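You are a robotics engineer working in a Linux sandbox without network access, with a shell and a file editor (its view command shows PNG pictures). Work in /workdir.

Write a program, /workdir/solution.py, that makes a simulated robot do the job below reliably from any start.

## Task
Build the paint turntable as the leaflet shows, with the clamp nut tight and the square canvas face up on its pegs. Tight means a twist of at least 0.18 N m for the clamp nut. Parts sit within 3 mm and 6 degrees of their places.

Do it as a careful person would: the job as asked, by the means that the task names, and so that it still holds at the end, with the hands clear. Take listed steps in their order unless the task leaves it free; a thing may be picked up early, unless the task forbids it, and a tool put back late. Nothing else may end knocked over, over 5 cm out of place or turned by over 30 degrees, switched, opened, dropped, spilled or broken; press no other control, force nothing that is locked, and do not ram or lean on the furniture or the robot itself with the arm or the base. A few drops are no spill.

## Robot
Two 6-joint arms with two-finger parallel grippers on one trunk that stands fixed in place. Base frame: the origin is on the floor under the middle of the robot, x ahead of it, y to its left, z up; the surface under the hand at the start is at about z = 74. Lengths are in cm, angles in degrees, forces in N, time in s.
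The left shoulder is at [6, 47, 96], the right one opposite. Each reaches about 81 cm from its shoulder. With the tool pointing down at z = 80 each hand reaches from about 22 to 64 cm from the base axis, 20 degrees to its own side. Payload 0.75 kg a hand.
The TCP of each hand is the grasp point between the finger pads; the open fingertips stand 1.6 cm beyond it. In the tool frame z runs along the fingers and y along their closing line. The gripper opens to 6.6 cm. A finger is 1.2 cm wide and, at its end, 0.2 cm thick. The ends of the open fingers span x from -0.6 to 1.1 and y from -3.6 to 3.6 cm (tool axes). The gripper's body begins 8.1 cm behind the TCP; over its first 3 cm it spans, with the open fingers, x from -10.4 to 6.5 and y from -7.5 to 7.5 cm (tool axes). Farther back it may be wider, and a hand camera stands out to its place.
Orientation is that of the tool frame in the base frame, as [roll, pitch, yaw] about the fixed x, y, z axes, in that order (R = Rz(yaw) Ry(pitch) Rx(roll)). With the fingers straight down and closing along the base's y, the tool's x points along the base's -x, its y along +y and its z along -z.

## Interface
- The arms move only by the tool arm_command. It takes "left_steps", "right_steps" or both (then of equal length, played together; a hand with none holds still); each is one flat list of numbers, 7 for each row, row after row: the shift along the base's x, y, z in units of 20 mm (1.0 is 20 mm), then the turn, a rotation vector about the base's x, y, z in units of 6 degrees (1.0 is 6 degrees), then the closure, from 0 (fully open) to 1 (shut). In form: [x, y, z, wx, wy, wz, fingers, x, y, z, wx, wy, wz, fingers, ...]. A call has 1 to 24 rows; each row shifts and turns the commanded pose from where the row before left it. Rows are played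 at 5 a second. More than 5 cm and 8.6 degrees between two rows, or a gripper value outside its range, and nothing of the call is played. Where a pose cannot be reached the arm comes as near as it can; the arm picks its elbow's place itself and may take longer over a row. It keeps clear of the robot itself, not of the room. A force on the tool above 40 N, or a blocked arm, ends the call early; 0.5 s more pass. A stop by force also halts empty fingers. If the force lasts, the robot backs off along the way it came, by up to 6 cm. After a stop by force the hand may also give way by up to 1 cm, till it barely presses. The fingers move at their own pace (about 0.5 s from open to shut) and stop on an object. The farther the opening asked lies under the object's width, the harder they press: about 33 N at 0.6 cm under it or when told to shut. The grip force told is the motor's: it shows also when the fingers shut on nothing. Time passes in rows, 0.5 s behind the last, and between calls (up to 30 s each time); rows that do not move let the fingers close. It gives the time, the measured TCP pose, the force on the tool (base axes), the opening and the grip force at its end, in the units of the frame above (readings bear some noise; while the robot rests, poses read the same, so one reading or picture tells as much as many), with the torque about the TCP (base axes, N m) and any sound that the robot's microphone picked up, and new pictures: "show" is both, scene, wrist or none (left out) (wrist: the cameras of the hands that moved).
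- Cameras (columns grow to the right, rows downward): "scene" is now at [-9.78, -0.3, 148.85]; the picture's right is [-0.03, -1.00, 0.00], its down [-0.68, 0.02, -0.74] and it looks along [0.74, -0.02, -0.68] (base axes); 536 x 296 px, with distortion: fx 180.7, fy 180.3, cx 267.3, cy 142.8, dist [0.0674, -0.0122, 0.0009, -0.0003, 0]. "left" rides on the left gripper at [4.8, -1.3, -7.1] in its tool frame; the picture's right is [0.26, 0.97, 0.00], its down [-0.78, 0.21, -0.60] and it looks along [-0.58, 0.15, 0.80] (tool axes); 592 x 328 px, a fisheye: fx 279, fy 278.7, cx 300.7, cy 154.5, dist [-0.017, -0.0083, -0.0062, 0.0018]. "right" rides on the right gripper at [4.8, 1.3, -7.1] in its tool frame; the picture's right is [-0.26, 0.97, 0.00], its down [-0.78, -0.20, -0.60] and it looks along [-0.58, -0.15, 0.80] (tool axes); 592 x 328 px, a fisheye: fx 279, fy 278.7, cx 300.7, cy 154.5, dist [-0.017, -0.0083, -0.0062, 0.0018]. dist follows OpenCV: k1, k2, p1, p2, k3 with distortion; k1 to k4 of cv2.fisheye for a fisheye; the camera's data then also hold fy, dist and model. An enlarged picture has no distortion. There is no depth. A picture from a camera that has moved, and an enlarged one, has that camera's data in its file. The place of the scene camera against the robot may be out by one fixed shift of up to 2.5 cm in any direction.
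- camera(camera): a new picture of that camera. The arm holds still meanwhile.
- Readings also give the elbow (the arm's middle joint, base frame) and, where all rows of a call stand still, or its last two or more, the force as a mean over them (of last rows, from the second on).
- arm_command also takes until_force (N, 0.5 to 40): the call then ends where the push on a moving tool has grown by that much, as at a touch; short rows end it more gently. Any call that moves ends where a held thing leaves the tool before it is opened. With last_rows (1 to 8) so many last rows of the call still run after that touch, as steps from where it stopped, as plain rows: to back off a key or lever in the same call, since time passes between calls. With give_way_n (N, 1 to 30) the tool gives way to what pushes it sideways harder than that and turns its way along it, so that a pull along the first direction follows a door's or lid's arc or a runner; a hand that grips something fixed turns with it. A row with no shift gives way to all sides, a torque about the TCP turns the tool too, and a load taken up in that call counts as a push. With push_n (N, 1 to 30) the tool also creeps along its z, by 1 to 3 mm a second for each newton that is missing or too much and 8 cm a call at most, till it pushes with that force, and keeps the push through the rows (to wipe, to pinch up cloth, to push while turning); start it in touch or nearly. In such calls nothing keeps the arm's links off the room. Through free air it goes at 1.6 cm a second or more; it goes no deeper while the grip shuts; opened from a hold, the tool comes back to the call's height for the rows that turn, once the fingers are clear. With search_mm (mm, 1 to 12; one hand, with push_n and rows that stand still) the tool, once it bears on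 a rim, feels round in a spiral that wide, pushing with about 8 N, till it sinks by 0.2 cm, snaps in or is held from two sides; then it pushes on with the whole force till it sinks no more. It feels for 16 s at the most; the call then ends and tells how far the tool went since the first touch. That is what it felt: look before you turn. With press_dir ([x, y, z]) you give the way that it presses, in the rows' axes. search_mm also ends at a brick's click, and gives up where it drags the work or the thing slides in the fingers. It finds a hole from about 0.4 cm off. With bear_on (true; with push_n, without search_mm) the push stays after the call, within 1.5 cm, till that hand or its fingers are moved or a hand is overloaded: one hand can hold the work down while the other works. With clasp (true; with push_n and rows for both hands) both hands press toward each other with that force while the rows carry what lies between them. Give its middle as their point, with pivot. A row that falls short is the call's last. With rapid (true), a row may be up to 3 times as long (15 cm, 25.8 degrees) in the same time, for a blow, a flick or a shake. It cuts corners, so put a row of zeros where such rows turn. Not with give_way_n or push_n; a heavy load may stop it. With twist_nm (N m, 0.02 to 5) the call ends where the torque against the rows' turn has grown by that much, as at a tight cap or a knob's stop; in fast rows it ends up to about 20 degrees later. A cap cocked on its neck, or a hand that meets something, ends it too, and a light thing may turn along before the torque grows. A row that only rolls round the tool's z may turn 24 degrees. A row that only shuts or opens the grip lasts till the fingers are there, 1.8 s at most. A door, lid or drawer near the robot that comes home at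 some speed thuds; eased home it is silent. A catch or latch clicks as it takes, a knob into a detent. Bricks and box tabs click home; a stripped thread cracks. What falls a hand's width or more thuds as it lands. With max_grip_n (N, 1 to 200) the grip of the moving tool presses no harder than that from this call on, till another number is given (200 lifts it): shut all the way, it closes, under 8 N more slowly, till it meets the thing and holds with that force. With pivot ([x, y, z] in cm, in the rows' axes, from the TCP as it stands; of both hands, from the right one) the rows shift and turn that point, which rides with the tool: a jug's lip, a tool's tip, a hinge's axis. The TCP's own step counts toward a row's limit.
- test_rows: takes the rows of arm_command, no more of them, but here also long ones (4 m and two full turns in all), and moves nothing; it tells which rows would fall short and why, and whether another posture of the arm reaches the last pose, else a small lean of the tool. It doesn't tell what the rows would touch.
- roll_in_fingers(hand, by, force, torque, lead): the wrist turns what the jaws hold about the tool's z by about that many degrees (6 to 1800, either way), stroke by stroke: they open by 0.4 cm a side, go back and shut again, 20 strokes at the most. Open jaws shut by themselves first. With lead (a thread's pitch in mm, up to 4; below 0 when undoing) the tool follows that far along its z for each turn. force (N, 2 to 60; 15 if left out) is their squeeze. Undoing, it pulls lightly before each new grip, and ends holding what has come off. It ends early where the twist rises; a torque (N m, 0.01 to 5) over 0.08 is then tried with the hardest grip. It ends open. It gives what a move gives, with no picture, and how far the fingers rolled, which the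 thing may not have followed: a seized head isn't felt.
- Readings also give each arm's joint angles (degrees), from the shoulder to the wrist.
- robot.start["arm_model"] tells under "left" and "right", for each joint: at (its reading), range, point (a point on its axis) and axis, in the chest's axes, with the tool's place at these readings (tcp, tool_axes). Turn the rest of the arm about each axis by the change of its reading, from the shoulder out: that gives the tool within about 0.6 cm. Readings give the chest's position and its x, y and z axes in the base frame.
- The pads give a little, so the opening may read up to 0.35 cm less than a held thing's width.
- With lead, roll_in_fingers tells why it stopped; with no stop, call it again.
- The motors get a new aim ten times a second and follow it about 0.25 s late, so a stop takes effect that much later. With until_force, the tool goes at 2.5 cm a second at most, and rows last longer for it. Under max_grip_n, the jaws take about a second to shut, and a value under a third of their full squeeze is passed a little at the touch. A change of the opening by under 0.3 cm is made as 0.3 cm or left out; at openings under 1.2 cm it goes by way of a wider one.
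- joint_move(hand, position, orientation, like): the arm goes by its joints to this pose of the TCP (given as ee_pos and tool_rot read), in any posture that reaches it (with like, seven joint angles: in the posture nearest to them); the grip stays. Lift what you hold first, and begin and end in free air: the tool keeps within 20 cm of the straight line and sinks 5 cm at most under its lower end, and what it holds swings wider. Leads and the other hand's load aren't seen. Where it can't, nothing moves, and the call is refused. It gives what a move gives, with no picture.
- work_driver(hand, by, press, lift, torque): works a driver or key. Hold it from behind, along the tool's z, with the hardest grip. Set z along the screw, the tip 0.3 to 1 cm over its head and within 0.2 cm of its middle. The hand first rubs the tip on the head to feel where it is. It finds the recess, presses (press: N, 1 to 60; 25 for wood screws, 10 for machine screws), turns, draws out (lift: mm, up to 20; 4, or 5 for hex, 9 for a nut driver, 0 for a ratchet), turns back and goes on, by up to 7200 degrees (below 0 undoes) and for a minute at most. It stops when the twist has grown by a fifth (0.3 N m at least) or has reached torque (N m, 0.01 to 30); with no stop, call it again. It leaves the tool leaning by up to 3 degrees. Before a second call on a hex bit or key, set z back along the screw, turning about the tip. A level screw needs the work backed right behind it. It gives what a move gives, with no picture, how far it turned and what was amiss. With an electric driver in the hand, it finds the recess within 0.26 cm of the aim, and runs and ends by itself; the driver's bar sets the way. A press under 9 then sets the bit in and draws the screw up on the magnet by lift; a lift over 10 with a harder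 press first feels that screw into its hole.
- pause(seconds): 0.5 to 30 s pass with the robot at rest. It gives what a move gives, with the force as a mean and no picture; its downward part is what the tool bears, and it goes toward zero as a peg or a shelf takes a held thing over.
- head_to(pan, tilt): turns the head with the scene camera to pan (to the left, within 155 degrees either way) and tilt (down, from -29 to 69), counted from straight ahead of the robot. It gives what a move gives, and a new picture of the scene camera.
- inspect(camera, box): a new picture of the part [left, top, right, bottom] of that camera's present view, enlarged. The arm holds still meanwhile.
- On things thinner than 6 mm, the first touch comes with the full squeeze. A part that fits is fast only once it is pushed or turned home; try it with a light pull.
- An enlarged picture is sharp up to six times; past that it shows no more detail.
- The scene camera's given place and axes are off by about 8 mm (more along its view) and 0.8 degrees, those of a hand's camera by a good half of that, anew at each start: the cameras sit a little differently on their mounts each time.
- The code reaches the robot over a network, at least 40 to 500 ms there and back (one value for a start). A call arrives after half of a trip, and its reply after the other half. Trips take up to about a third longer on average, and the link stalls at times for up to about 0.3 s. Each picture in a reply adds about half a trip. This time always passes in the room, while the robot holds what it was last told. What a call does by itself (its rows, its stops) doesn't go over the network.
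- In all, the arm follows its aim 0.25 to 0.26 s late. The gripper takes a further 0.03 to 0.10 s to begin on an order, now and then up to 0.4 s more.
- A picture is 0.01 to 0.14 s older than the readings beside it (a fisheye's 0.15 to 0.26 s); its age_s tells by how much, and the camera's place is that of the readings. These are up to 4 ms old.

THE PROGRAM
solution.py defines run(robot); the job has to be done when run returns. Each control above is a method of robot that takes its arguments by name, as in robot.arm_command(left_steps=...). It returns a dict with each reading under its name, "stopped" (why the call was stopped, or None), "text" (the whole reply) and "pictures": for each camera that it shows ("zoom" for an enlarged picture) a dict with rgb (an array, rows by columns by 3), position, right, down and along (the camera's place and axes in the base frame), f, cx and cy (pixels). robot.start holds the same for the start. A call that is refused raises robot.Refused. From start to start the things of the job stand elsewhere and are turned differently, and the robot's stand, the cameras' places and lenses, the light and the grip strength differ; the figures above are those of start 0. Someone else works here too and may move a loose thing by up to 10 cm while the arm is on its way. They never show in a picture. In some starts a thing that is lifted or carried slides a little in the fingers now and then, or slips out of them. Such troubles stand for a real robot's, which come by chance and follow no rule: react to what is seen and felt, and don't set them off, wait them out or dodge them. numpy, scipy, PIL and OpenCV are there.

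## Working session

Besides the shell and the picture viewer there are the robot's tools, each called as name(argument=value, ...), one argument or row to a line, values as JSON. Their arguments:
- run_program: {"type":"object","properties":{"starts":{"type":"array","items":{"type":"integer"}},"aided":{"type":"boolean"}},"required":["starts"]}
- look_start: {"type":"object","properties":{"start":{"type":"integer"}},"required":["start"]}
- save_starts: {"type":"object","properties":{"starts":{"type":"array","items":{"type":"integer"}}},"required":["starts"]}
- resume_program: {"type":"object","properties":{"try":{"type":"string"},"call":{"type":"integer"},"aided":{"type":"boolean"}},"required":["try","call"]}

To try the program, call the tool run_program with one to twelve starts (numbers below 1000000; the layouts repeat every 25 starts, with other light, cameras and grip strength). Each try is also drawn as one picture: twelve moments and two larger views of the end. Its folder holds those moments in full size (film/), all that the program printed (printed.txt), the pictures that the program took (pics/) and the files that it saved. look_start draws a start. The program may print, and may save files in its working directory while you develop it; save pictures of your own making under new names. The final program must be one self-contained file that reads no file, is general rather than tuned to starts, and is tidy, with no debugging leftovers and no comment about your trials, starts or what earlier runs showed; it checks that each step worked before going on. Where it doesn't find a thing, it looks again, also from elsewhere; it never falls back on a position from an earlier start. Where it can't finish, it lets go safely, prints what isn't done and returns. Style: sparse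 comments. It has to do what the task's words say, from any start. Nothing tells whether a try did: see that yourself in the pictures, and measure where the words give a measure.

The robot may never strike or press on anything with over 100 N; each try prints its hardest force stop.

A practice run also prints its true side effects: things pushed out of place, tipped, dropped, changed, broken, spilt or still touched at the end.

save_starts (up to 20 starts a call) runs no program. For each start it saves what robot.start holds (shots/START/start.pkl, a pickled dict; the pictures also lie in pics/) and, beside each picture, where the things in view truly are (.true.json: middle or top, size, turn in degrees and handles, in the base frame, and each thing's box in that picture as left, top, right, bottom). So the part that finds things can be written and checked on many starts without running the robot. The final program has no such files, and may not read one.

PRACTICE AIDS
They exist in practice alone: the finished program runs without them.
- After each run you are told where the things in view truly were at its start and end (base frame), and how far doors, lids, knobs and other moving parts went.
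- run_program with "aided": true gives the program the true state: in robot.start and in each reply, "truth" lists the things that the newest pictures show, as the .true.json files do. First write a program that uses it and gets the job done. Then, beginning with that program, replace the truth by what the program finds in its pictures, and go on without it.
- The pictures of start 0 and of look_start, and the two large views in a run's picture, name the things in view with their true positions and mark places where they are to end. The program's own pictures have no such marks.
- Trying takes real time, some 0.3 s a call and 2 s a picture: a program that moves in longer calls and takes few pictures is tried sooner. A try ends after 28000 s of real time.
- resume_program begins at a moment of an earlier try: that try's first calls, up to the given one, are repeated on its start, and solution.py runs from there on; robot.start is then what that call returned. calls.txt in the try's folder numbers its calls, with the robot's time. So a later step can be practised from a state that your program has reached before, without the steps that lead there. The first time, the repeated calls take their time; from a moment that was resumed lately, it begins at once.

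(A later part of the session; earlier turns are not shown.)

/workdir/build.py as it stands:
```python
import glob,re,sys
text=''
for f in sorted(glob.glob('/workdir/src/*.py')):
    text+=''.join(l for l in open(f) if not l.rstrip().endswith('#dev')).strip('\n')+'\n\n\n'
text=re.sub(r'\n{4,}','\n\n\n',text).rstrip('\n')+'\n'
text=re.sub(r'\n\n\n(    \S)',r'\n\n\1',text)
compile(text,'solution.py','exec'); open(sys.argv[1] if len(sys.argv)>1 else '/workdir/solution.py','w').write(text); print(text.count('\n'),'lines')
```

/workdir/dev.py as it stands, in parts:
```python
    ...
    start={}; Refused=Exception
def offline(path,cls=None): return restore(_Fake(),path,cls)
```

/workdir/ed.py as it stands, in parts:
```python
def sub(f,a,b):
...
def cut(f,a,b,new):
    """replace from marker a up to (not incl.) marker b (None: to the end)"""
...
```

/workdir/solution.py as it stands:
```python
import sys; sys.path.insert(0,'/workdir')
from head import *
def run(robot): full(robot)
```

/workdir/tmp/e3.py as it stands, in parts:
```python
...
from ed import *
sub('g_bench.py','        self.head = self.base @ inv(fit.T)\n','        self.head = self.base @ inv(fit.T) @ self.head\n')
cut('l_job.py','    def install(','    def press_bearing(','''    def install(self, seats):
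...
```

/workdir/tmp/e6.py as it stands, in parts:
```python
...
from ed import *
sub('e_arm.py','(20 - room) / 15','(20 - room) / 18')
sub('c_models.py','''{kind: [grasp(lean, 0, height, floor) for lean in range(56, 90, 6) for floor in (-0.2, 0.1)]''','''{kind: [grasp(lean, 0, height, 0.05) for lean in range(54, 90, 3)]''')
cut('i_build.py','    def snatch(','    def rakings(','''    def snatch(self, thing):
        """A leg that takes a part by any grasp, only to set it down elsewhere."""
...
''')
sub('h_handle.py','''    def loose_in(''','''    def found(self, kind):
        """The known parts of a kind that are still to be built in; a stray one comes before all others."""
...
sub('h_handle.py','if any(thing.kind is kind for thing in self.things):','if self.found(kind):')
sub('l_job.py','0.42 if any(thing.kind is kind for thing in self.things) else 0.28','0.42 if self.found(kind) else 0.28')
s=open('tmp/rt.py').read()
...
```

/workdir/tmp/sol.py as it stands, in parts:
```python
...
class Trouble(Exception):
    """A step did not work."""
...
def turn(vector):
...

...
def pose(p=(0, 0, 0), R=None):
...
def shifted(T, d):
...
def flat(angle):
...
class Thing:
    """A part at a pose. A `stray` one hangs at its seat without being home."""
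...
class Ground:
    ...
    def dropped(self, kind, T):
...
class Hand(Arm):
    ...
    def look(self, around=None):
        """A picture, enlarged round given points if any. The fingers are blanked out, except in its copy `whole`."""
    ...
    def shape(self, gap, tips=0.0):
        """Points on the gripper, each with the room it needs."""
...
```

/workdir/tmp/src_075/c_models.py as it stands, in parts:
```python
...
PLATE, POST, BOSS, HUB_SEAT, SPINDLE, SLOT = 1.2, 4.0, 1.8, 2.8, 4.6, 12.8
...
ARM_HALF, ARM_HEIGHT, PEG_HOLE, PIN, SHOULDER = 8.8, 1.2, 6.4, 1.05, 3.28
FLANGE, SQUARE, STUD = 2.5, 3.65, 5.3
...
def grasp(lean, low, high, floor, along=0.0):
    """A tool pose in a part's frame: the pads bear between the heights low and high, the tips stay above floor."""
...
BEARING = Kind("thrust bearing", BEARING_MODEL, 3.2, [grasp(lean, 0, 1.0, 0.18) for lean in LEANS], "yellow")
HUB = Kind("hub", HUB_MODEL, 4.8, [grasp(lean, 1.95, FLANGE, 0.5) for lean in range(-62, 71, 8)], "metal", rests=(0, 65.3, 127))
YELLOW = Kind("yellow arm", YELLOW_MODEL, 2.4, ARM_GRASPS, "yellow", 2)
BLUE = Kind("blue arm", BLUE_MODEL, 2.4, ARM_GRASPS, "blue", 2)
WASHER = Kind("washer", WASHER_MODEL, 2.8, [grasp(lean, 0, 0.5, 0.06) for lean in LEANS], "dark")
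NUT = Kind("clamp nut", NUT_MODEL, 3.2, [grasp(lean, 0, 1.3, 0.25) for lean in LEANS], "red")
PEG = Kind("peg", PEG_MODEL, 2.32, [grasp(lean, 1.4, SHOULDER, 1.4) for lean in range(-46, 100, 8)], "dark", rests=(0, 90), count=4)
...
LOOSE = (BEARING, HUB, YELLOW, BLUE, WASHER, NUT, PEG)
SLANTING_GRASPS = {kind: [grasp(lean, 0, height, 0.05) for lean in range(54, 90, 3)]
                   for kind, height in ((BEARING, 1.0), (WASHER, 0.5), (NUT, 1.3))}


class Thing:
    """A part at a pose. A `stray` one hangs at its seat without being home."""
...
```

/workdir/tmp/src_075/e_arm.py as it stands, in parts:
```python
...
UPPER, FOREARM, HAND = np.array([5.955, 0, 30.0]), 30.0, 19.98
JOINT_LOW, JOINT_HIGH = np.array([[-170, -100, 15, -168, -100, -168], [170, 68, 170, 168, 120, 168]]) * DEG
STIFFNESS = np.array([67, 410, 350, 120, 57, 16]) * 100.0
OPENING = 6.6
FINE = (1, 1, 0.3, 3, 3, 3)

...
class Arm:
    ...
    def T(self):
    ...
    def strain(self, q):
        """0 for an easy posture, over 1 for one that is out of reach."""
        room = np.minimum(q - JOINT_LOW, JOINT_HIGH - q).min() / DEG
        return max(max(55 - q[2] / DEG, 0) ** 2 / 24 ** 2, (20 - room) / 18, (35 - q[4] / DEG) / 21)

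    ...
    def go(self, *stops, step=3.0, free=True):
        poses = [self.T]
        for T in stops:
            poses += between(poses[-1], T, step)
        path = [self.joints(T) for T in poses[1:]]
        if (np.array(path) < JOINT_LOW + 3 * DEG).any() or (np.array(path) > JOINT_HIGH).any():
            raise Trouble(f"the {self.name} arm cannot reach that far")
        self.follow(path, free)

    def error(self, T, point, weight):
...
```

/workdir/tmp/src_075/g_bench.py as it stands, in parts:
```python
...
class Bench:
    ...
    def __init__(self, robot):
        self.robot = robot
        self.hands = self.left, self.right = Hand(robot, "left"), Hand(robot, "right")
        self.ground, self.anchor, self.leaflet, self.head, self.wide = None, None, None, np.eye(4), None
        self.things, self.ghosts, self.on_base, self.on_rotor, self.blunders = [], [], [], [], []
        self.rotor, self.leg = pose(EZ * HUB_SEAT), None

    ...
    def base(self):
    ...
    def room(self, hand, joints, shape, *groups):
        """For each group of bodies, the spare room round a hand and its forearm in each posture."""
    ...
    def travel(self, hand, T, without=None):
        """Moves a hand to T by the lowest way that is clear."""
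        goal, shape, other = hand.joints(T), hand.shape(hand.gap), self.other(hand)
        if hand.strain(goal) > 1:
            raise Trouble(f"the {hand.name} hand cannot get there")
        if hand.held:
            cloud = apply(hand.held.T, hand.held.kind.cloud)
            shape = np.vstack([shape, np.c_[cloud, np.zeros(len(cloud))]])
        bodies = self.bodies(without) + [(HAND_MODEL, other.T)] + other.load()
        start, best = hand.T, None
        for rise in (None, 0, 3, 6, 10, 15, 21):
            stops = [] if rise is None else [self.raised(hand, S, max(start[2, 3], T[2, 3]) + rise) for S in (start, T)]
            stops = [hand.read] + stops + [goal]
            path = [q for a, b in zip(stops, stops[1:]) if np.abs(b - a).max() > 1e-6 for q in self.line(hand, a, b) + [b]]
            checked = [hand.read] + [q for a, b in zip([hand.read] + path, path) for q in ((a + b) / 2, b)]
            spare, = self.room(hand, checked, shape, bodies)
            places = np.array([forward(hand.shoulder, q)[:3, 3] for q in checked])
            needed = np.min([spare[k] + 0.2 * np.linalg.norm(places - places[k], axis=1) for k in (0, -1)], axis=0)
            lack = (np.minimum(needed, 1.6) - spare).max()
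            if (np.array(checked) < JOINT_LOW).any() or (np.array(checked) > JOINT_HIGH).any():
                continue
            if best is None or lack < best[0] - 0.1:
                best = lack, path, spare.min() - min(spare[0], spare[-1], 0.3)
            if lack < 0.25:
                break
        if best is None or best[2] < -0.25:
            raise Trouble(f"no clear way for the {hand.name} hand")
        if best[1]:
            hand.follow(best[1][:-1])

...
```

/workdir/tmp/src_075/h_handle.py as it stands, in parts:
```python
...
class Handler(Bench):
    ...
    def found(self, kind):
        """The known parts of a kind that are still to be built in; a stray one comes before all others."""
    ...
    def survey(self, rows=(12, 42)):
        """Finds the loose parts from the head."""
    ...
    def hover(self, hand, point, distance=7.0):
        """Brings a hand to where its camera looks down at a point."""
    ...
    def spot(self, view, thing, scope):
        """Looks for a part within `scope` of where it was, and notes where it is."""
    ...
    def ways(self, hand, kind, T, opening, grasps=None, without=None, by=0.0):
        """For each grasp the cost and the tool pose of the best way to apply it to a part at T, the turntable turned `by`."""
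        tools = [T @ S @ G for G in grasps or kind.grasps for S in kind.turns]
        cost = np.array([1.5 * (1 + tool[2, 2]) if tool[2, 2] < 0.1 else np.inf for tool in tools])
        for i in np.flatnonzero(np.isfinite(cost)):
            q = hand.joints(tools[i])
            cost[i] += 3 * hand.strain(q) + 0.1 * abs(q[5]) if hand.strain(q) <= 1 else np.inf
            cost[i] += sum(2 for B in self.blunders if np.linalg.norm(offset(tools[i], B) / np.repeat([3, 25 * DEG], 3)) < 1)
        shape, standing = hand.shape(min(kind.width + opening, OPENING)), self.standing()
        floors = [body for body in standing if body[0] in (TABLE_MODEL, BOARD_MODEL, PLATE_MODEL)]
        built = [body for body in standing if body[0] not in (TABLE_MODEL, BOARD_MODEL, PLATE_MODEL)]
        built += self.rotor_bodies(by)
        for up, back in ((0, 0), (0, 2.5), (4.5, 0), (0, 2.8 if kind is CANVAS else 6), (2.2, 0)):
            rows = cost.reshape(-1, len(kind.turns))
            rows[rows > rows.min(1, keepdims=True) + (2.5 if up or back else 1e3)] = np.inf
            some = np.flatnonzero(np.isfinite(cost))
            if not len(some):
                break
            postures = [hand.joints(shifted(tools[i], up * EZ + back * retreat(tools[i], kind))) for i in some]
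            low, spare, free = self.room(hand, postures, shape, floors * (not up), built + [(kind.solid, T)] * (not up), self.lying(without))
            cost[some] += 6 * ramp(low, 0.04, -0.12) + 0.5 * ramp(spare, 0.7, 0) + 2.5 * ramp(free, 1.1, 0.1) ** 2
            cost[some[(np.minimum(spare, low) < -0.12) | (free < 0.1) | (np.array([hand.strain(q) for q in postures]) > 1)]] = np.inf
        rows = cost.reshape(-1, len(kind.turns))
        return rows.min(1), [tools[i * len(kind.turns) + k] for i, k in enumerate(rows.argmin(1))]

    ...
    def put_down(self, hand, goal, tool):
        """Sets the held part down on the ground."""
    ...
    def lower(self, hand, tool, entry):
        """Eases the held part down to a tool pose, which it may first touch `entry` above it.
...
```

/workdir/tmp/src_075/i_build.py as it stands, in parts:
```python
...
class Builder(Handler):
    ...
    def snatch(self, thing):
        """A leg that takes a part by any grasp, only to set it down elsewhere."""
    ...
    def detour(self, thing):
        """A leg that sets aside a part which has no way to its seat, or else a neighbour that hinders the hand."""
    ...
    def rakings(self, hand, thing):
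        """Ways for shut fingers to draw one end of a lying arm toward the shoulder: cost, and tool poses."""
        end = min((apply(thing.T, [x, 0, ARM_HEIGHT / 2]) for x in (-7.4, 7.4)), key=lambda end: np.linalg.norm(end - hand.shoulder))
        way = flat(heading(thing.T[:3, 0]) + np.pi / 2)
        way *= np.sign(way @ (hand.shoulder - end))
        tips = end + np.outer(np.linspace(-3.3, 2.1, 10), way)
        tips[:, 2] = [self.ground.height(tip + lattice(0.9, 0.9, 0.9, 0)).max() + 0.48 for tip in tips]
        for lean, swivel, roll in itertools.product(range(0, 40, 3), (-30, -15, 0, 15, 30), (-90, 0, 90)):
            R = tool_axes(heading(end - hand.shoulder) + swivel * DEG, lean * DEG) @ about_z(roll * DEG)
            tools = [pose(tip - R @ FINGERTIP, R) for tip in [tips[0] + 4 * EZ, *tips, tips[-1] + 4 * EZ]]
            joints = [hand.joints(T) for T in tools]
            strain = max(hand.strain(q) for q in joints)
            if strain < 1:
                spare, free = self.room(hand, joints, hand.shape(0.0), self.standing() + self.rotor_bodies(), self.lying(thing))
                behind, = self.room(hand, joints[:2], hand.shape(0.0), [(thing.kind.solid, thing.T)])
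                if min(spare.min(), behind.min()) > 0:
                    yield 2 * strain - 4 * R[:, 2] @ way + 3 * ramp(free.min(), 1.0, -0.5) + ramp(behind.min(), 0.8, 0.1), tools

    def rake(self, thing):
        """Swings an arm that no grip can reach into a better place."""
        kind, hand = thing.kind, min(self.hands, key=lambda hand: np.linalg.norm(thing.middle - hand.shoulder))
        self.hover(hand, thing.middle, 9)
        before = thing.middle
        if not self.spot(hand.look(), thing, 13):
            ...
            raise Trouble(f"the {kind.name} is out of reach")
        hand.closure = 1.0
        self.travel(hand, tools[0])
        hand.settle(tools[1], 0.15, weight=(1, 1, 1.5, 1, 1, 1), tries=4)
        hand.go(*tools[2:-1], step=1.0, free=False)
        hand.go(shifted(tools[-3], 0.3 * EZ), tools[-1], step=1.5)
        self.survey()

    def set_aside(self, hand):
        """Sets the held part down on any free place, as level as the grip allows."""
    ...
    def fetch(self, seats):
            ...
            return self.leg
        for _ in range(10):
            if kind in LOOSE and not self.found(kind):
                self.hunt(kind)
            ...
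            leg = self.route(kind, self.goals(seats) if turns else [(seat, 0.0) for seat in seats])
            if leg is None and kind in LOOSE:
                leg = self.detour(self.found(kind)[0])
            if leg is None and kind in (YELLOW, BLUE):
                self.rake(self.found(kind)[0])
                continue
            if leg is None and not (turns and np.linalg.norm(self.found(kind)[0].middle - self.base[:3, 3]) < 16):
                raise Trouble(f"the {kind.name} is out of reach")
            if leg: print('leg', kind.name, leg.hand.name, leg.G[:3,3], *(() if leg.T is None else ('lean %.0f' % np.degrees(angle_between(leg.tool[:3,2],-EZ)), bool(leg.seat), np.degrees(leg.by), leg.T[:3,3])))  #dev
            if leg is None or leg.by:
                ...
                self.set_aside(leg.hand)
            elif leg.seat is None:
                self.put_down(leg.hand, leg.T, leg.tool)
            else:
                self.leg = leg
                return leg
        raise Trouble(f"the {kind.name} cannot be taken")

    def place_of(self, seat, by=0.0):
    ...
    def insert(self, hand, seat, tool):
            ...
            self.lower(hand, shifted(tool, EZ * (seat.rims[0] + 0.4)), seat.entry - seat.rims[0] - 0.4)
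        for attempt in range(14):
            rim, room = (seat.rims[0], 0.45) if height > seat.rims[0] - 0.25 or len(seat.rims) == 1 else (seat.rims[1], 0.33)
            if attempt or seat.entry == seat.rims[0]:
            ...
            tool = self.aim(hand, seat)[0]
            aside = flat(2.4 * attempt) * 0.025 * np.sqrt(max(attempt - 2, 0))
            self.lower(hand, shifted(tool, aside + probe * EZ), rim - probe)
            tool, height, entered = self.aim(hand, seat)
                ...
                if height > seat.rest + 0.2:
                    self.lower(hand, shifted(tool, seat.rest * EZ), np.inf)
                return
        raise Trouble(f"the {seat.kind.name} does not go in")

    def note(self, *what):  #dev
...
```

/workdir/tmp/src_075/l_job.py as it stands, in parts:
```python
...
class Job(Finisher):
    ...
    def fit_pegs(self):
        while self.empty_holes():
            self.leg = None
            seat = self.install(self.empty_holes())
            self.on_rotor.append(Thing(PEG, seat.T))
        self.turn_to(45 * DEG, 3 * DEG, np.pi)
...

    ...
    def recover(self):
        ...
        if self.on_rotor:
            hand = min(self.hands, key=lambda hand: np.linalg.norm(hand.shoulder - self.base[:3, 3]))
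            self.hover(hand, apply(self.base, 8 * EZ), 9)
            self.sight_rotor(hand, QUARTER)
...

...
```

```bash
cd /workdir && python - <<'E'
from ed import *
sub('e_arm.py','''JOINT_LOW, JOINT_HIGH = np.array([[-170, -100, 15, -168, -100, -168], [170, 68, 170, 168, 120, 168]]) * DEG''',
 '''JOINT_LOW, JOINT_HIGH = np.array([[-172, -102, 13, -170, -102, -170], [172, 70, 172, 170, 122, 170]]) * DEG''')
sub('e_arm.py','''        """0 for an easy posture, over 1 for one that is out of reach."""''','''        """0 for an easy posture, over 1 for one that is too near a joint's limit for fine work."""''')
sub('e_arm.py','(20 - room) / 18','(22 - room) / 18')
sub('e_arm.py','JOINT_LOW + 3 * DEG','JOINT_LOW + 5 * DEG')
sub('e_arm.py','OPENING = 6.6\n','OPENING, UTMOST_STRAIN = 6.6, 1.18\n')
sub('g_bench.py','self.rotor, self.leg = pose(EZ * HUB_SEAT), None','self.rotor, self.leg, self.most_strain = pose(EZ * HUB_SEAT), None, 1.0')
sub('g_bench.py','if hand.strain(goal) > 1:','if hand.strain(goal) > self.most_strain:')
sub('h_handle.py','if hand.strain(q) <= 1 else np.inf','if hand.strain(q) <= self.most_strain else np.inf')
sub('h_handle.py','''            cost[some[(np.minimum(spare, low) < -0.12) | (free < 0.1) | (np.array([hand.strain(q) for q in postures]) > 1)]] = np.inf
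''','''            strained = np.array([hand.strain(q) for q in postures]) > self.most_strain
            cost[some[(np.minimum(spare, low) < -0.12) | (free < 0.1) | strained]] = np.inf
''')
sub('i_build.py','''            if strain < 1:
                spare, free = self.room(hand, joints, hand.shape(0.0)''','''            if strain < self.most_strain:
                spare, free = self.room(hand, joints, hand.shape(0.0)''')
sub('i_build.py','itertools.product(range(0, 40, 3), (-30','itertools.product(range(0, 55, 3), (-30')
cut('i_build.py','    def rake(self, thing):','        hand.closure = 1.0\n        self.travel(hand, tools[0])','''    def nearer(self, point):
        return min(self.hands, key=lambda hand: np.linalg.norm(point - hand.shoulder))

    def has_shifted(self, thing):
        """Looks at a part from close by, and tells whether it lies elsewhere than was thought."""
        hand, before = self.nearer(thing.middle), thing.middle
        self.hover(hand, thing.middle, 9)
        if not self.spot(hand.look(), thing, 13):
            self.things.remove(thing)
            return True
        return np.linalg.norm(thing.middle - before) > 1

    def rake(self, thing):
        """Swings an arm that no grip can reach into a better place, if the fingertips get to it."""
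        hand = self.nearer(thing.middle)
        cost, tools = min([*self.rakings(hand, thing), (np.inf, None)], key=first)
        print('rake', cost, tools and tools[1])  #dev
        if tools is None:
            return False
''')
sub('i_build.py','''        hand.go(shifted(tools[-3], 0.3 * EZ), tools[-1], step=1.5)
        self.survey()
''','''        hand.go(shifted(tools[-3], 0.3 * EZ), tools[-1], step=1.5)
        self.survey()
        return True
''')
sub('i_build.py','''            if leg is None and kind in LOOSE:
                leg = self.detour(self.found(kind)[0])
            if leg is None and kind in (YELLOW, BLUE):
                self.rake(self.found(kind)[0])
                continue
            if leg is None and not (turns and np.linalg.norm(self.found(kind)[0].middle - self.base[:3, 3]) < 16):
                raise Trouble(f"the {kind.name} is out of reach")
''','''            thing = self.found(kind)[0]
            if leg is None and kind in LOOSE:
                leg = self.detour(thing)
            if leg is None and not (turns and np.linalg.norm(thing.middle - self.base[:3, 3]) < 16):
                if kind in LOOSE and (self.has_shifted(thing) or kind.long and self.rake(thing)):
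                    continue
                if self.most_strain == UTMOST_STRAIN:
                    raise Trouble(f"the {kind.name} is out of reach")
                self.most_strain = UTMOST_STRAIN
                continue
''')
sub('i_build.py','''        for _ in range(10):
            if kind in LOOSE and not self.found(kind):''','''        for _ in range(14):
            if kind in LOOSE and not self.found(kind):''')
sub('i_build.py','''            elif leg.seat is None:
                self.put_down(leg.hand, leg.T, leg.tool)
            else:
                self.leg = leg
                return leg
''','''            elif leg.seat is None:
                self.put_down(leg.hand, leg.T, leg.tool)
            else:
                self.leg = leg
                return leg
            self.most_strain = 1.0
''')
sub('l_job.py','''                step()
                self.leg = None
''','''                step()
                self.leg, self.most_strain = None, 1.0
''')
sub('l_job.py','''            hand = min(self.hands, key=lambda hand: np.linalg.norm(hand.shoulder - self.base[:3, 3]))
''','''            hand = self.nearer(self.base[:3, 3])
''')
sub('c_models.py','''                   for kind, height in ((BEARING, 1.0), (WASHER, 0.5), (NUT, 1.3))}
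''','''                   for kind, height in ((BEARING, 1.0), (WASHER, 0.5), (NUT, 1.3))}
SLANTING_GRASPS[HUB] = [grasp(side * lean, 1.95, FLANGE, -9) for lean in range(78, 179, 10) for side in (1, -1)]
SLANTING_GRASPS[PEG] = [grasp(lean, 1.4, SHOULDER, -9) for lean in range(108, 309, 10)]
''')
sub('i_build.py','''        for attempt in range(14):
            rim, room''','''        drifts = [np.zeros(3)]
        for attempt in range(14):
            rim, room''')
sub('i_build.py','''            aside = flat(2.4 * attempt) * 0.025 * np.sqrt(max(attempt - 2, 0))
''','''            aside = flat(2.4 * attempt) * 0.025 * np.sqrt(max(attempt - 2, 0)) - np.mean(drifts, 0).clip(-0.1, 0.1)
''')
sub('i_build.py','''                    self.lower(hand, shifted(tool, seat.rest * EZ), np.inf)
                return
''','''                    self.lower(hand, shifted(tool, seat.rest * EZ), np.inf)
                return
            drifts.append(-hand.error(tool, hand.held.T[:3, 3], 1)[:3] * [1, 1, 0] - aside)
''')
E
grep -n "slant" src/i_build.py; sed -i 's/^def offline(path,cls=None): return restore(_Fake(),path,cls)/def offline(path,cls=None):\n    b=restore(_Fake(),path,cls); b.most_strain=1.0; return b/' dev.py
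cat > tmp/h3.py <<'E'
from dev import *
import time
b=offline('runs/075_start61/state_s1.pkl',Job)
th=b.found(HUB)[0]; t=time.time()
leg=b.snatch(th); print(leg and (leg.hand.name, leg.G), time.time()-t)
b=offline('runs/075_start35/state_s1.pkl',Job)
th=b.found(BEARING)[0]
b.most_strain=UTMOST_STRAIN
leg=b.snatch(th); print(leg and (leg.hand.name, leg.G))
E
python - < tmp/h3.py
```

```text
70:        slant = 0.15 * np.maximum(np.arange(len(grasps)) - len(thing.kind.grasps), 0)
71:        totals = [(self.ways(hand, thing.kind, thing.T, 1.2, grasps, thing)[0] + slant, hand) for hand in self.hands]
146:        """The further cost of a goal: for turning the turntable, for a hole that the nut hides, and for a wall's slant."""
snatch hub [ inf  inf  inf  inf  inf  inf  inf  inf  inf  inf  inf  inf  inf  inf  inf  inf  inf 2.32 3.13 1.5  2.61 3.55 2.61 4.42  inf  inf  inf  inf  inf  inf  inf  inf  inf  inf  inf  inf  inf  inf  inf]
('left', array([[-0.03,  0.  ,  1.  , -1.1 ],
       [ 0.  ,  1.  ,  0.  ,  0.  ],
       [-1.  ,  0.  , -0.03,  2.37],
       [ 0.  ,  0.  ,  0.  ,  1.  ]])) 0.11335110664367676
snatch thrust bearing [inf inf inf inf inf inf inf inf inf inf inf inf inf inf inf inf inf inf inf inf inf inf inf]
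None
```

```bash
cd /workdir && python - <<'E'
from ed import *
sub('i_build.py','''        slant = 0.15 * np.maximum(np.arange(len(grasps)) - len(thing.kind.grasps), 0)
''','''        slant = np.array([3 * max(G[2, 2] + 0.6, 0) for G in grasps]) * (thing.kind not in (HUB, PEG))
''')
E
cat > tmp/h4.py <<'E'
from dev import *
import io,contextlib
b=offline('runs/075_start35/state_s1.pkl',Job)
b.left.zero*=0; b.leaflet=shifted(b.leaflet,[30,0,0]); b.things=[]
sh=b.left.shoulder
def test(kind,R,r):
    p=sh+flat(-10*DEG)*r; p[2]=75
    T=b.ground.dropped(kind,pose(p-R@kind.middle,R)); th=Thing(kind,T); b.things=[th]
    with contextlib.redirect_stdout(io.StringIO()): return b.snatch(th) is not None
for lim in (1.0,UTMOST_STRAIN):
    b.most_strain=lim; print('limit',lim)
    for kind,Rs in [(BEARING,[0]),(WASHER,[0]),(NUT,[0]),(HUB,[0]),(PEG,[0]),(HUB,[65.3]),(HUB,[127]),(PEG,[90]),(YELLOW,[0])]:
        out=[]
        for a in (range(0,360,30) if Rs[0] else range(0,180,30) if kind.long else [0]):
            R=turn(EZ*(a-10)*DEG)@turn(EX*Rs[0]*DEG)
            ok=[r for r in range(58,80) if test(kind,R,r)]
            out.append(max(ok+[0]) if not ok or len(ok)==ok[-1]-57 else str(ok))
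        print(kind.name,Rs,out)
E
python - < tmp/h4.py
```

```text
limit 1.0
thrust bearing [0] [71]
washer [0] [71]
clamp nut [0] [71]
hub [0] [72]
peg [0] [72]
hub [65.3] [68, 71, 73, 72, 73, 71, 68, 68, 71, 71, 71, 68]
hub [127] [68, 67, 70, 71, 70, 67, 68, 71, 72, 71, 72, 71]
peg [90] [64, 66, 69, 70, 69, 66, 64, 66, 71, 71, 70, 66]
yellow arm [0] [75, 73, 64, 59, 64, 73]
limit 1.18
thrust bearing [0] [72]
washer [0] [72]
clamp nut [0] [72]
hub [0] [73]
peg [0] [74]
hub [65.3] [69, 72, 74, 74, 74, 72, 69, 69, 72, 73, 72, 69]
hub [127] [69, 68, 71, 73, 71, 68, 69, 72, 73, 73, 73, 72]
peg [90] [65, 67, 70, 73, 70, 67, 65, 67, 72, 72, 71, 66]
yellow arm [0] [76, 74, 65, 59, 65, 74]
```

```bash
cd /workdir && grep -n -B8 -A5 'Setback' runs/075_start27/log.txt | cut -c1-200; grep -c 'no clear way' runs/07[0-5]*/log.txt | grep -v ':0'
```

```text
324-   sight_built 684 peg [ 0.05 -0.06  0.09 -0.13 -1.01 -0.01] score 0.75[60.86 -8.1  82.61][([60.2, -8.6, 82.4], 149.0, 0)] 0.1s
325-   sight_built 684 peg [ 0.04 -0.06  0.07 -0.03 -1.12 -0.01] score 0.79[61.    0.94 82.66][([60.5, 0.4, 82.4], -5.0, 0)] 0.1s
326-   sight_built 684 peg [ 0.06 -0.1   0.06 -0.12 -1.55 -0.01] score 0.80[51.95  1.06 82.58][([51.4, 0.6, 82.4], -127.0, 0)] 0.1s
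327-## checkpoint s7 call 684 clock 1198.7
328-leg canvas right [ 0.28 -7.37  0.83] lean 81 True 0.0 [56.44 -3.53 84.51]
329-   spot 686 canvas True 0.88[ 56.62 -41.28  82.6 ] tilt 90[([55.8, -41.6, 82.5], -90.0, 90)] 0.1s
330-   spot 688 canvas True 0.82[ 56.47 -41.28  82.45] tilt 90[([55.8, -41.6, 82.5], -90.0, 90)] 0.1s
331-   pick 693 True gap 1.63 score 0.83 crooked False [-0.29 -0.01  0.19  0.3  -0.6   0.  ] 10.5s
332:Setback: no clear way for the right hand
333-witness 0.72 1128 [ 0.01 -0.    0.    0.    0.    0.02]
334-left sees 0.70 1221 [-0.18 -0.02 -0.13  0.21 -0.06 -0.05]
335- * 702  canvas [-0.05  0.4   3.4  -0.09  0.8   0.52] 0.82 gap 1.63 [56.53 -3.13 88.73] [([55.9, -3.6, 88.7], 179.0, 10)]
336-witness 0.71 1204 [-0.01  0.   -0.    0.    0.   -0.  ]
337-left sees 0.70 1062 [-0.18 -0.02 -0.15  0.21 -0.03 -0.06]
338- * 705  canvas [-0.1   0.14  1.55 -0.08  0.18  0.22] 0.85 gap 1.63 [56.48 -3.39 86.88] [([55.9, -3.9, 86.9], 179.0, 9)]
339-witness 0.70 1318 [ 0.01 -0.    0.    0.    0.    0.01]
340-left sees 0.67 961 [-0.19 -0.   -0.17  0.22 -0.   -0.08]
341- * 716  canvas [-0.05 -0.08  0.15  0.08  0.04  0.09] 0.86 gap 1.63 [56.53 -3.62 85.48] [([55.9, -4.1, 85.5], 179.0, 9)]
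342-witness 0.64 1404 [ 0.   -0.    0.   -0.   -0.   -0.01]
343-left sees 0.51 1228 [-0.26  0.06 -0.11  0.23  0.12 -0.22]
344-   sight_built 727 canvas [ 0.   -0.01 -0.08 -0.04  0.14  0.28] score 0.87[56.39 -3.55 84.38][([55.7, -4.1, 84.4], 179.0, 0)] 0.1s
345:Setback: no clear way for the right hand
346-witness 0.57 1655 [ 0. -0.  0. -0.  0.  0.]
347-left sees 0.54 1358 [-0.18  0.02 -0.2   0.24 -0.   -0.02]
348-   sight_built 735 canvas [-0.03 -0.01 -0.05 -0.08  0.17  0.17] score 0.89[56.36 -3.55 84.41][([55.7, -4.1, 84.4], 179.0, 0)] 0.1s
349-## checkpoint s8 call 735 clock 1273.9
350-leg wall right [-3.42  0.   11.01] lean 43 True 0.0 [69.19 -3.44 78.68]
runs/070_start2/log.txt:1
runs/070_start6/log.txt:1
runs/074_start44/log.txt:1
runs/075_start27/log.txt:2
```

```bash
cd /workdir && python build.py tmp/sol.py && python tools/names.py tmp/sol.py | tail -4; rm -rf tmp/src_076; cp -r src tmp/src_076
```

```text
2476 lines
unused globals ['POST_MODEL', 'filled', 'grasp', 'height', 'run']
unused methods []
unused attrs {'grip_force'}
longest line 144
```

run_program(
  starts=[86,60,53,30,37,43],
  aided=true,
)

```text
start 86: the program ran to its end; ended at 1758 s after 908 calls; force stops 0; side effects: none; picture: runs/076_start86/film.png
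truly, at the start (base frame, cm): thrust bearing middle [38.8, 32.5, 75.4], turned 48.0 degrees; turntable hub middle [66.8, 31.2, 76.4], turned 26.0 degrees; turntable arm middle [49.8, 26.0, 75.5], turned -90.0 degrees; turntable arm middle [53.8, 13.7, 75.5], turned 4.0 degrees; thick washer middle [43.8, 23.8, 75.1], turned 51.0 degrees; canvas peg middle [55.6, 34.3, 77.0], turned -119.0 degrees; canvas peg middle [28.1, 38.8, 76.1], turned -179.0 degrees; canvas peg middle [61.4, 19.7, 77.0], turned 55.0 degrees; canvas peg middle [58.9, 25.0, 77.0], turned 149.0 degrees; square canvas middle [45.8, -41.6, 82.5], turned -90.0 degrees; splash wall middle [45.8, -21.9, 80.4], turned 0.0 degrees; splash wall middle [45.8, -26.4, 80.4], turned 0.0 degrees; splash wall middle [45.8, -30.9, 80.4], turned 0.0 degrees; splash wall middle [45.8, -35.4, 80.4], turned 0.0 degrees; clamp nut middle [46.5, 40.6, 75.3], turned 77.0 degrees; turntable base middle [45.8, -4.0, 77.2], turned -90.0 degrees
truly, at the end (base frame, cm): thrust bearing middle [45.8, -4.0, 77.2], turned -46.0 degrees; turntable hub middle [45.8, -4.0, 80.3], turned -50.0 degrees; turntable arm middle [45.8, -4.0, 80.8], turned -136.0 degrees; turntable arm middle [45.8, -4.0, 80.8], turned 135.0 degrees; thick washer middle [45.8, -4.0, 81.6], turned 160.0 degrees; canvas peg middle [50.2, -8.5, 82.4], turned 29.0 degrees; canvas peg middle [41.3, 0.6, 82.4], turned -46.0 degrees; canvas peg middle [50.4, 0.4, 82.4], turned 5.0 degrees; canvas peg middle [41.2, -8.5, 82.4], turned -109.0 degrees; square canvas middle [45.7, -4.1, 84.4], turned 179.0 degrees; splash wall middle [32.9, -4.0, 81.6], turned 90.0 degrees; splash wall middle [45.7, 8.7, 81.6], turned 0.0 degrees; splash wall middle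 [58.7, -3.9, 81.6], turned 90.0 degrees; splash wall middle [45.9, -16.9, 81.6], turned 0.0 degrees; clamp nut middle [45.8, -4.0, 82.5], turned 106.0 degrees
The turntable is built.
calls 908 clock 1757.8 real 2690 cpu 194 mem 617

start 60: the program ran to its end; ended at 2123 s after 1027 calls; force stops 0; side effects: none; picture: runs/076_start60/film.png
truly, at the start (base frame, cm): thrust bearing middle [63.4, 8.0, 75.1], turned -11.0 degrees; turntable hub middle [43.0, 13.1, 77.5], turned -49.0 degrees; turntable arm middle [62.3, 22.0, 75.5], turned -101.0 degrees; turntable arm middle [54.0, 11.0, 75.5], turned 69.0 degrees; thick washer middle [36.1, 25.9, 75.1], turned -144.0 degrees; canvas peg middle [45.1, 21.1, 77.0], turned 111.0 degrees; canvas peg middle [30.1, 27.4, 77.0], turned 12.0 degrees; canvas peg middle [29.6, 6.7, 77.0], turned 88.0 degrees; canvas peg middle [29.3, 16.9, 77.0], turned 32.0 degrees; square canvas middle [45.8, -51.6, 82.5], turned -90.0 degrees; splash wall middle [45.8, -31.9, 80.4], turned 0.0 degrees; splash wall middle [45.8, -36.4, 80.4], turned 0.0 degrees; splash wall middle [45.8, -40.9, 80.4], turned 0.0 degrees; splash wall middle [45.8, -45.4, 80.4], turned 0.0 degrees; clamp nut middle [53.0, 29.4, 75.5], turned -98.0 degrees; turntable base middle [45.8, -14.0, 77.2], turned -90.0 degrees
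truly, at the end (base frame, cm): thrust bearing middle [45.8, -14.0, 77.2], turned 0.0 degrees; turntable hub middle [45.8, -14.0, 80.3], turned -137.0 degrees; turntable arm middle [45.8, -14.0, 80.8], turned -134.0 degrees; turntable arm middle [45.8, -14.0, 80.8], turned -43.0 degrees; thick washer middle [45.9, -14.1, 81.6], turned -78.0 degrees; canvas peg middle [50.3, -9.4, 82.4], turned 151.0 degrees; canvas peg middle [50.5, -18.4, 82.4], turned 114.0 degrees; canvas peg middle [41.4, -18.6, 82.4], turned 95.0 degrees; canvas peg middle [41.2, -9.7, 82.4], turned 112.0 degrees; square canvas middle [45.8, -14.1, 84.4], turned -179.0 degrees; splash wall middle [45.9, -1.2, 81.6], turned 0.0 degrees; splash wall middle [33.1, -14.0, 81.6], turned 90.0 degrees; splash wall middle [45.9, -26.7, 81.6], turned 0.0 degrees; splash wall middle [58.6, -14.1, 81.6], turned 90.0 degrees; clamp nut middle [45.8, -14.0, 82.5], turned -116.0 degrees
Setback: a peg has left its hole
The turntable is built.
calls 1027 clock 2123.0 real 3026 cpu 250 mem 685

start 53: the program ran to its end; ended at 2728 s after 1046 calls; force stops 0; side effects: none; picture: runs/076_start53/film.png
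truly, at the start (base frame, cm): thrust bearing middle [35.3, 16.0, 75.4], turned -90.0 degrees; turntable hub middle [23.9, 36.0, 77.5], turned -177.0 degrees; turntable arm middle [43.0, 21.5, 75.5], turned 108.0 degrees; turntable arm middle [54.5, 32.8, 75.5], turned -115.0 degrees; thick washer middle [23.0, 12.8, 74.8], turned -106.0 degrees; canvas peg middle [42.7, 34.5, 77.0], turned -121.0 degrees; canvas peg middle [28.5, 16.5, 77.0], turned 93.0 degrees; canvas peg middle [36.4, 29.8, 77.0], turned 82.0 degrees; canvas peg middle [39.7, 43.5, 75.1], turned 169.0 degrees; square canvas middle [40.8, -41.5, 82.5], turned -90.0 degrees; splash wall middle [40.8, -21.8, 80.4], turned 0.0 degrees; splash wall middle [40.8, -26.3, 80.4], turned 0.0 degrees; splash wall middle [40.8, -30.8, 80.4], turned 0.0 degrees; splash wall middle [40.8, -35.3, 80.4], turned 0.0 degrees; clamp nut middle [54.8, 18.9, 75.5], turned 147.0 degrees; turntable base middle [40.8, -4.0, 77.2], turned -90.0 degrees
truly, at the end (base frame, cm): thrust bearing middle [40.8, -4.1, 77.2], turned -30.0 degrees; turntable hub middle [40.8, -4.1, 80.3], turned 15.0 degrees; turntable arm middle [40.8, -4.1, 80.8], turned 18.0 degrees; turntable arm middle [35.8, 6.8, 76.7], turned 90.0 degrees; thick washer middle [40.8, -4.1, 81.6], turned 29.0 degrees; canvas peg middle [42.7, 34.5, 77.0], turned -121.0 degrees; canvas peg middle [28.5, 16.5, 77.0], turned 93.0 degrees; canvas peg middle [36.4, 29.8, 77.0], turned 82.0 degrees; canvas peg middle [39.7, 43.5, 75.1], turned 169.0 degrees; square canvas middle [40.8, -41.6, 82.5], turned -90.0 degrees; splash wall middle [40.8, -21.8, 80.4], turned 0.0 degrees; splash wall middle [40.8, -26.3, 80.4], turned 0.0 degrees; splash wall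 middle [40.8, -30.8, 80.4], turned 0.0 degrees; splash wall middle [40.8, -35.3, 80.4], turned 0.0 degrees; clamp nut middle [40.8, -4.1, 83.3], turned 113.0 degrees
Setback: the clamp nut does not get tight
Setback: the clamp nut does not get tight
Setback: the clamp nut does not get tight
Setback: the clamp nut does not get tight
Setback: the clamp nut does not get tight
Setback: the clamp nut does not get tight
Setback: the clamp nut does not get tight
Not done: the clamp nut is not tight; the pegs are not all in; the canvas is not on its pegs; the far wall is 
calls 1046 clock 2727.8 real 4436 cpu 254 mem 654

start 30: the program ran to its end; ended at 1670 s after 985 calls; force stops 0; side effects: none; picture: runs/076_start30/film.png
truly, at the start (base frame, cm): thrust bearing middle [50.8, 33.1, 75.4], turned 131.0 degrees; turntable hub middle [58.6, 34.9, 77.5], turned 32.0 degrees; turntable arm middle [59.8, 21.0, 75.5], turned -90.0 degrees; turntable arm middle [69.1, 26.0, 75.5], turned 97.0 degrees; thick washer middle [53.2, 27.0, 75.1], turned -167.0 degrees; canvas peg middle [47.2, 23.1, 77.0], turned 114.0 degrees; canvas peg middle [43.1, 35.7, 76.2], turned 29.0 degrees; canvas peg middle [38.1, 7.9, 76.1], turned 26.0 degrees; canvas peg middle [52.3, 20.3, 77.0], turned 11.0 degrees; square canvas middle [55.8, -46.6, 82.5], turned -90.0 degrees; splash wall middle [55.8, -26.9, 80.4], turned 0.0 degrees; splash wall middle [55.8, -31.4, 80.4], turned 0.0 degrees; splash wall middle [55.8, -35.9, 80.4], turned 0.0 degrees; splash wall middle [55.8, -40.4, 80.4], turned 0.0 degrees; clamp nut middle [39.5, 25.1, 75.5], turned 146.0 degrees; turntable base middle [55.8, -9.0, 77.2], turned -90.0 degrees
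truly, at the end (base frame, cm): thrust bearing middle [54.7, -4.9, 77.2], turned 122.0 degrees; turntable hub middle [54.8, -4.9, 80.3], turned -47.0 degrees; turntable arm middle [54.8, -4.9, 80.8], turned -134.0 degrees; turntable arm middle [54.8, -4.9, 80.8], turned 137.0 degrees; thick washer middle [54.7, -4.9, 81.6], turned 146.0 degrees; canvas peg middle [59.1, -0.3, 82.4], turned 62.0 degrees; canvas peg middle [50.3, -9.5, 82.4], turned 0.0 degrees; canvas peg middle [50.1, -0.5, 82.4], turned -28.0 degrees; canvas peg middle [59.4, -9.3, 82.4], turned 116.0 degrees; square canvas middle [54.7, -5.0, 84.4], turned -178.0 degrees; splash wall middle [67.6, -4.4, 81.6], turned 92.0 degrees; splash wall middle [54.4, 8.0, 81.6], turned 2.0 degrees; splash wall middle [41.8, -5.2, 81.6], turned 92.0 degrees; splash wall middle [55.2, -17.8, 81.6], turned 2.0 degrees; clamp nut middle [54.8, -4.9, 82.5], turned 30.0 degrees
Setback: the yellow arm did not stay in its place
The turntable is built.
calls 985 clock 1670.0 real 2524 cpu 220 mem 757

start 37: the program ran to its end; ended at 1703 s after 996 calls; force stops 0; side effects: none; picture: runs/076_start37/film.png
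truly, at the start (base frame, cm): thrust bearing middle [36.6, 21.8, 75.4], turned 165.0 degrees; turntable hub middle [49.0, 24.9, 77.5], turned -62.0 degrees; turntable arm middle [54.8, 26.0, 75.5], turned -90.0 degrees; turntable arm middle [61.1, 27.4, 75.5], turned 76.0 degrees; thick washer middle [34.1, 13.8, 75.1], turned 101.0 degrees; canvas peg middle [42.1, 39.3, 76.0], turned -52.0 degrees; canvas peg middle [68.5, 24.8, 76.2], turned -95.0 degrees; canvas peg middle [53.5, 37.8, 77.0], turned -91.0 degrees; canvas peg middle [35.7, 28.2, 76.0], turned 119.0 degrees; square canvas middle [50.8, -41.6, 82.5], turned -90.0 degrees; splash wall middle [50.8, -21.9, 80.4], turned 0.0 degrees; splash wall middle [50.8, -26.4, 80.4], turned 0.0 degrees; splash wall middle [50.8, -30.9, 80.4], turned 0.0 degrees; splash wall middle [50.8, -35.4, 80.4], turned 0.0 degrees; clamp nut middle [48.4, 38.7, 75.5], turned 75.0 degrees; turntable base middle [50.8, -4.0, 77.2], turned -90.0 degrees
truly, at the end (base frame, cm): thrust bearing middle [50.7, -4.1, 77.2], turned -151.0 degrees; turntable hub middle [50.8, -4.0, 80.3], turned 42.0 degrees; turntable arm middle [50.8, -4.0, 80.8], turned 46.0 degrees; turntable arm middle [50.8, -4.0, 80.8], turned -43.0 degrees; thick washer middle [50.8, -4.0, 81.6], turned 2.0 degrees; canvas peg middle [46.2, 0.4, 82.4], turned -158.0 degrees; canvas peg middle [46.3, -8.6, 82.4], turned 29.0 degrees; canvas peg middle [55.2, 0.5, 82.4], turned -148.0 degrees; canvas peg middle [55.4, -8.5, 82.4], turned 1.0 degrees; square canvas middle [50.7, -4.2, 84.4], turned -179.0 degrees; splash wall middle [50.8, 8.8, 81.6], turned 0.0 degrees; splash wall middle [38.1, -4.0, 81.6], turned 90.0 degrees; splash wall middle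 [50.8, -17.0, 81.6], turned 0.0 degrees; splash wall middle [63.7, -4.2, 81.6], turned 90.0 degrees; clamp nut middle [50.8, -4.0, 82.5], turned 61.0 degrees
Setback: no clear way for the left hand
Setback: the left arm was stopped: stopped in row 5 (left hand): the held thing left the tool; the commanded p
Setback: no clear way for the left hand
Setback: a peg has left its hole
Setback: the right arm was stopped: stopped in row 4 (right hand): the held thing left the tool; the commanded
The turntable is built.
calls 996 clock 1703.1 real 2589 cpu 224 mem 637

start 43: the program ran to its end; ended at 1727 s after 1102 calls; force stops 0; side effects: none; picture: runs/076_start43/film.png
truly, at the start (base frame, cm): thrust bearing middle [37.8, 15.3, 75.4], turned -150.0 degrees; turntable hub middle [38.0, 23.5, 77.5], turned 176.0 degrees; turntable arm middle [51.8, 31.3, 75.5], turned -86.0 degrees; turntable arm middle [56.8, 26.0, 75.5], turned -90.0 degrees; thick washer middle [62.9, 18.5, 75.1], turned -69.0 degrees; canvas peg middle [61.2, 31.3, 77.0], turned -81.0 degrees; canvas peg middle [29.5, 17.0, 77.0], turned 13.0 degrees; canvas peg middle [43.6, 32.4, 77.0], turned 119.0 degrees; canvas peg middle [28.3, 22.7, 76.2], turned 135.0 degrees; square canvas middle [45.8, -41.6, 82.5], turned -90.0 degrees; splash wall middle [45.8, -21.9, 80.4], turned 0.0 degrees; splash wall middle [45.8, -26.4, 80.4], turned 0.0 degrees; splash wall middle [45.8, -30.9, 80.4], turned 0.0 degrees; splash wall middle [45.8, -35.4, 80.4], turned 0.0 degrees; clamp nut middle [50.1, 14.1, 75.5], turned 5.0 degrees; turntable base middle [45.8, -4.0, 77.2], turned -90.0 degrees
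truly, at the end (base frame, cm): thrust bearing middle [45.8, -4.1, 77.2], turned -62.0 degrees; turntable hub middle [45.8, -4.1, 80.3], turned 133.0 degrees; turntable arm middle [45.8, -4.1, 80.8], turned -133.0 degrees; turntable arm middle [45.8, -4.1, 80.8], turned 137.0 degrees; thick washer middle [45.9, -4.1, 81.6], turned 122.0 degrees; canvas peg middle [50.2, 0.6, 82.4], turned 130.0 degrees; canvas peg middle [50.6, -8.4, 82.4], turned -28.0 degrees; canvas peg middle [41.1, 0.2, 82.4], turned 47.0 degrees; square canvas middle [45.7, -4.1, 84.4], turned -178.0 degrees; splash wall middle [45.7, 8.8, 81.6], turned 0.0 degrees; splash wall middle [58.7, -4.0, 81.6], turned 90.0 degrees; splash wall middle [33.1, -4.2, 81.6], turned 90.0 degrees; splash wall middle [45.9, -16.9, 81.6], turned 0.0 degrees; clamp nut middle [45.8, -4.1, 82.5], turned -109.0 degrees
The turntable is built.
calls 1102 clock 1727.3 real 2819 cpu 202 mem 761
```

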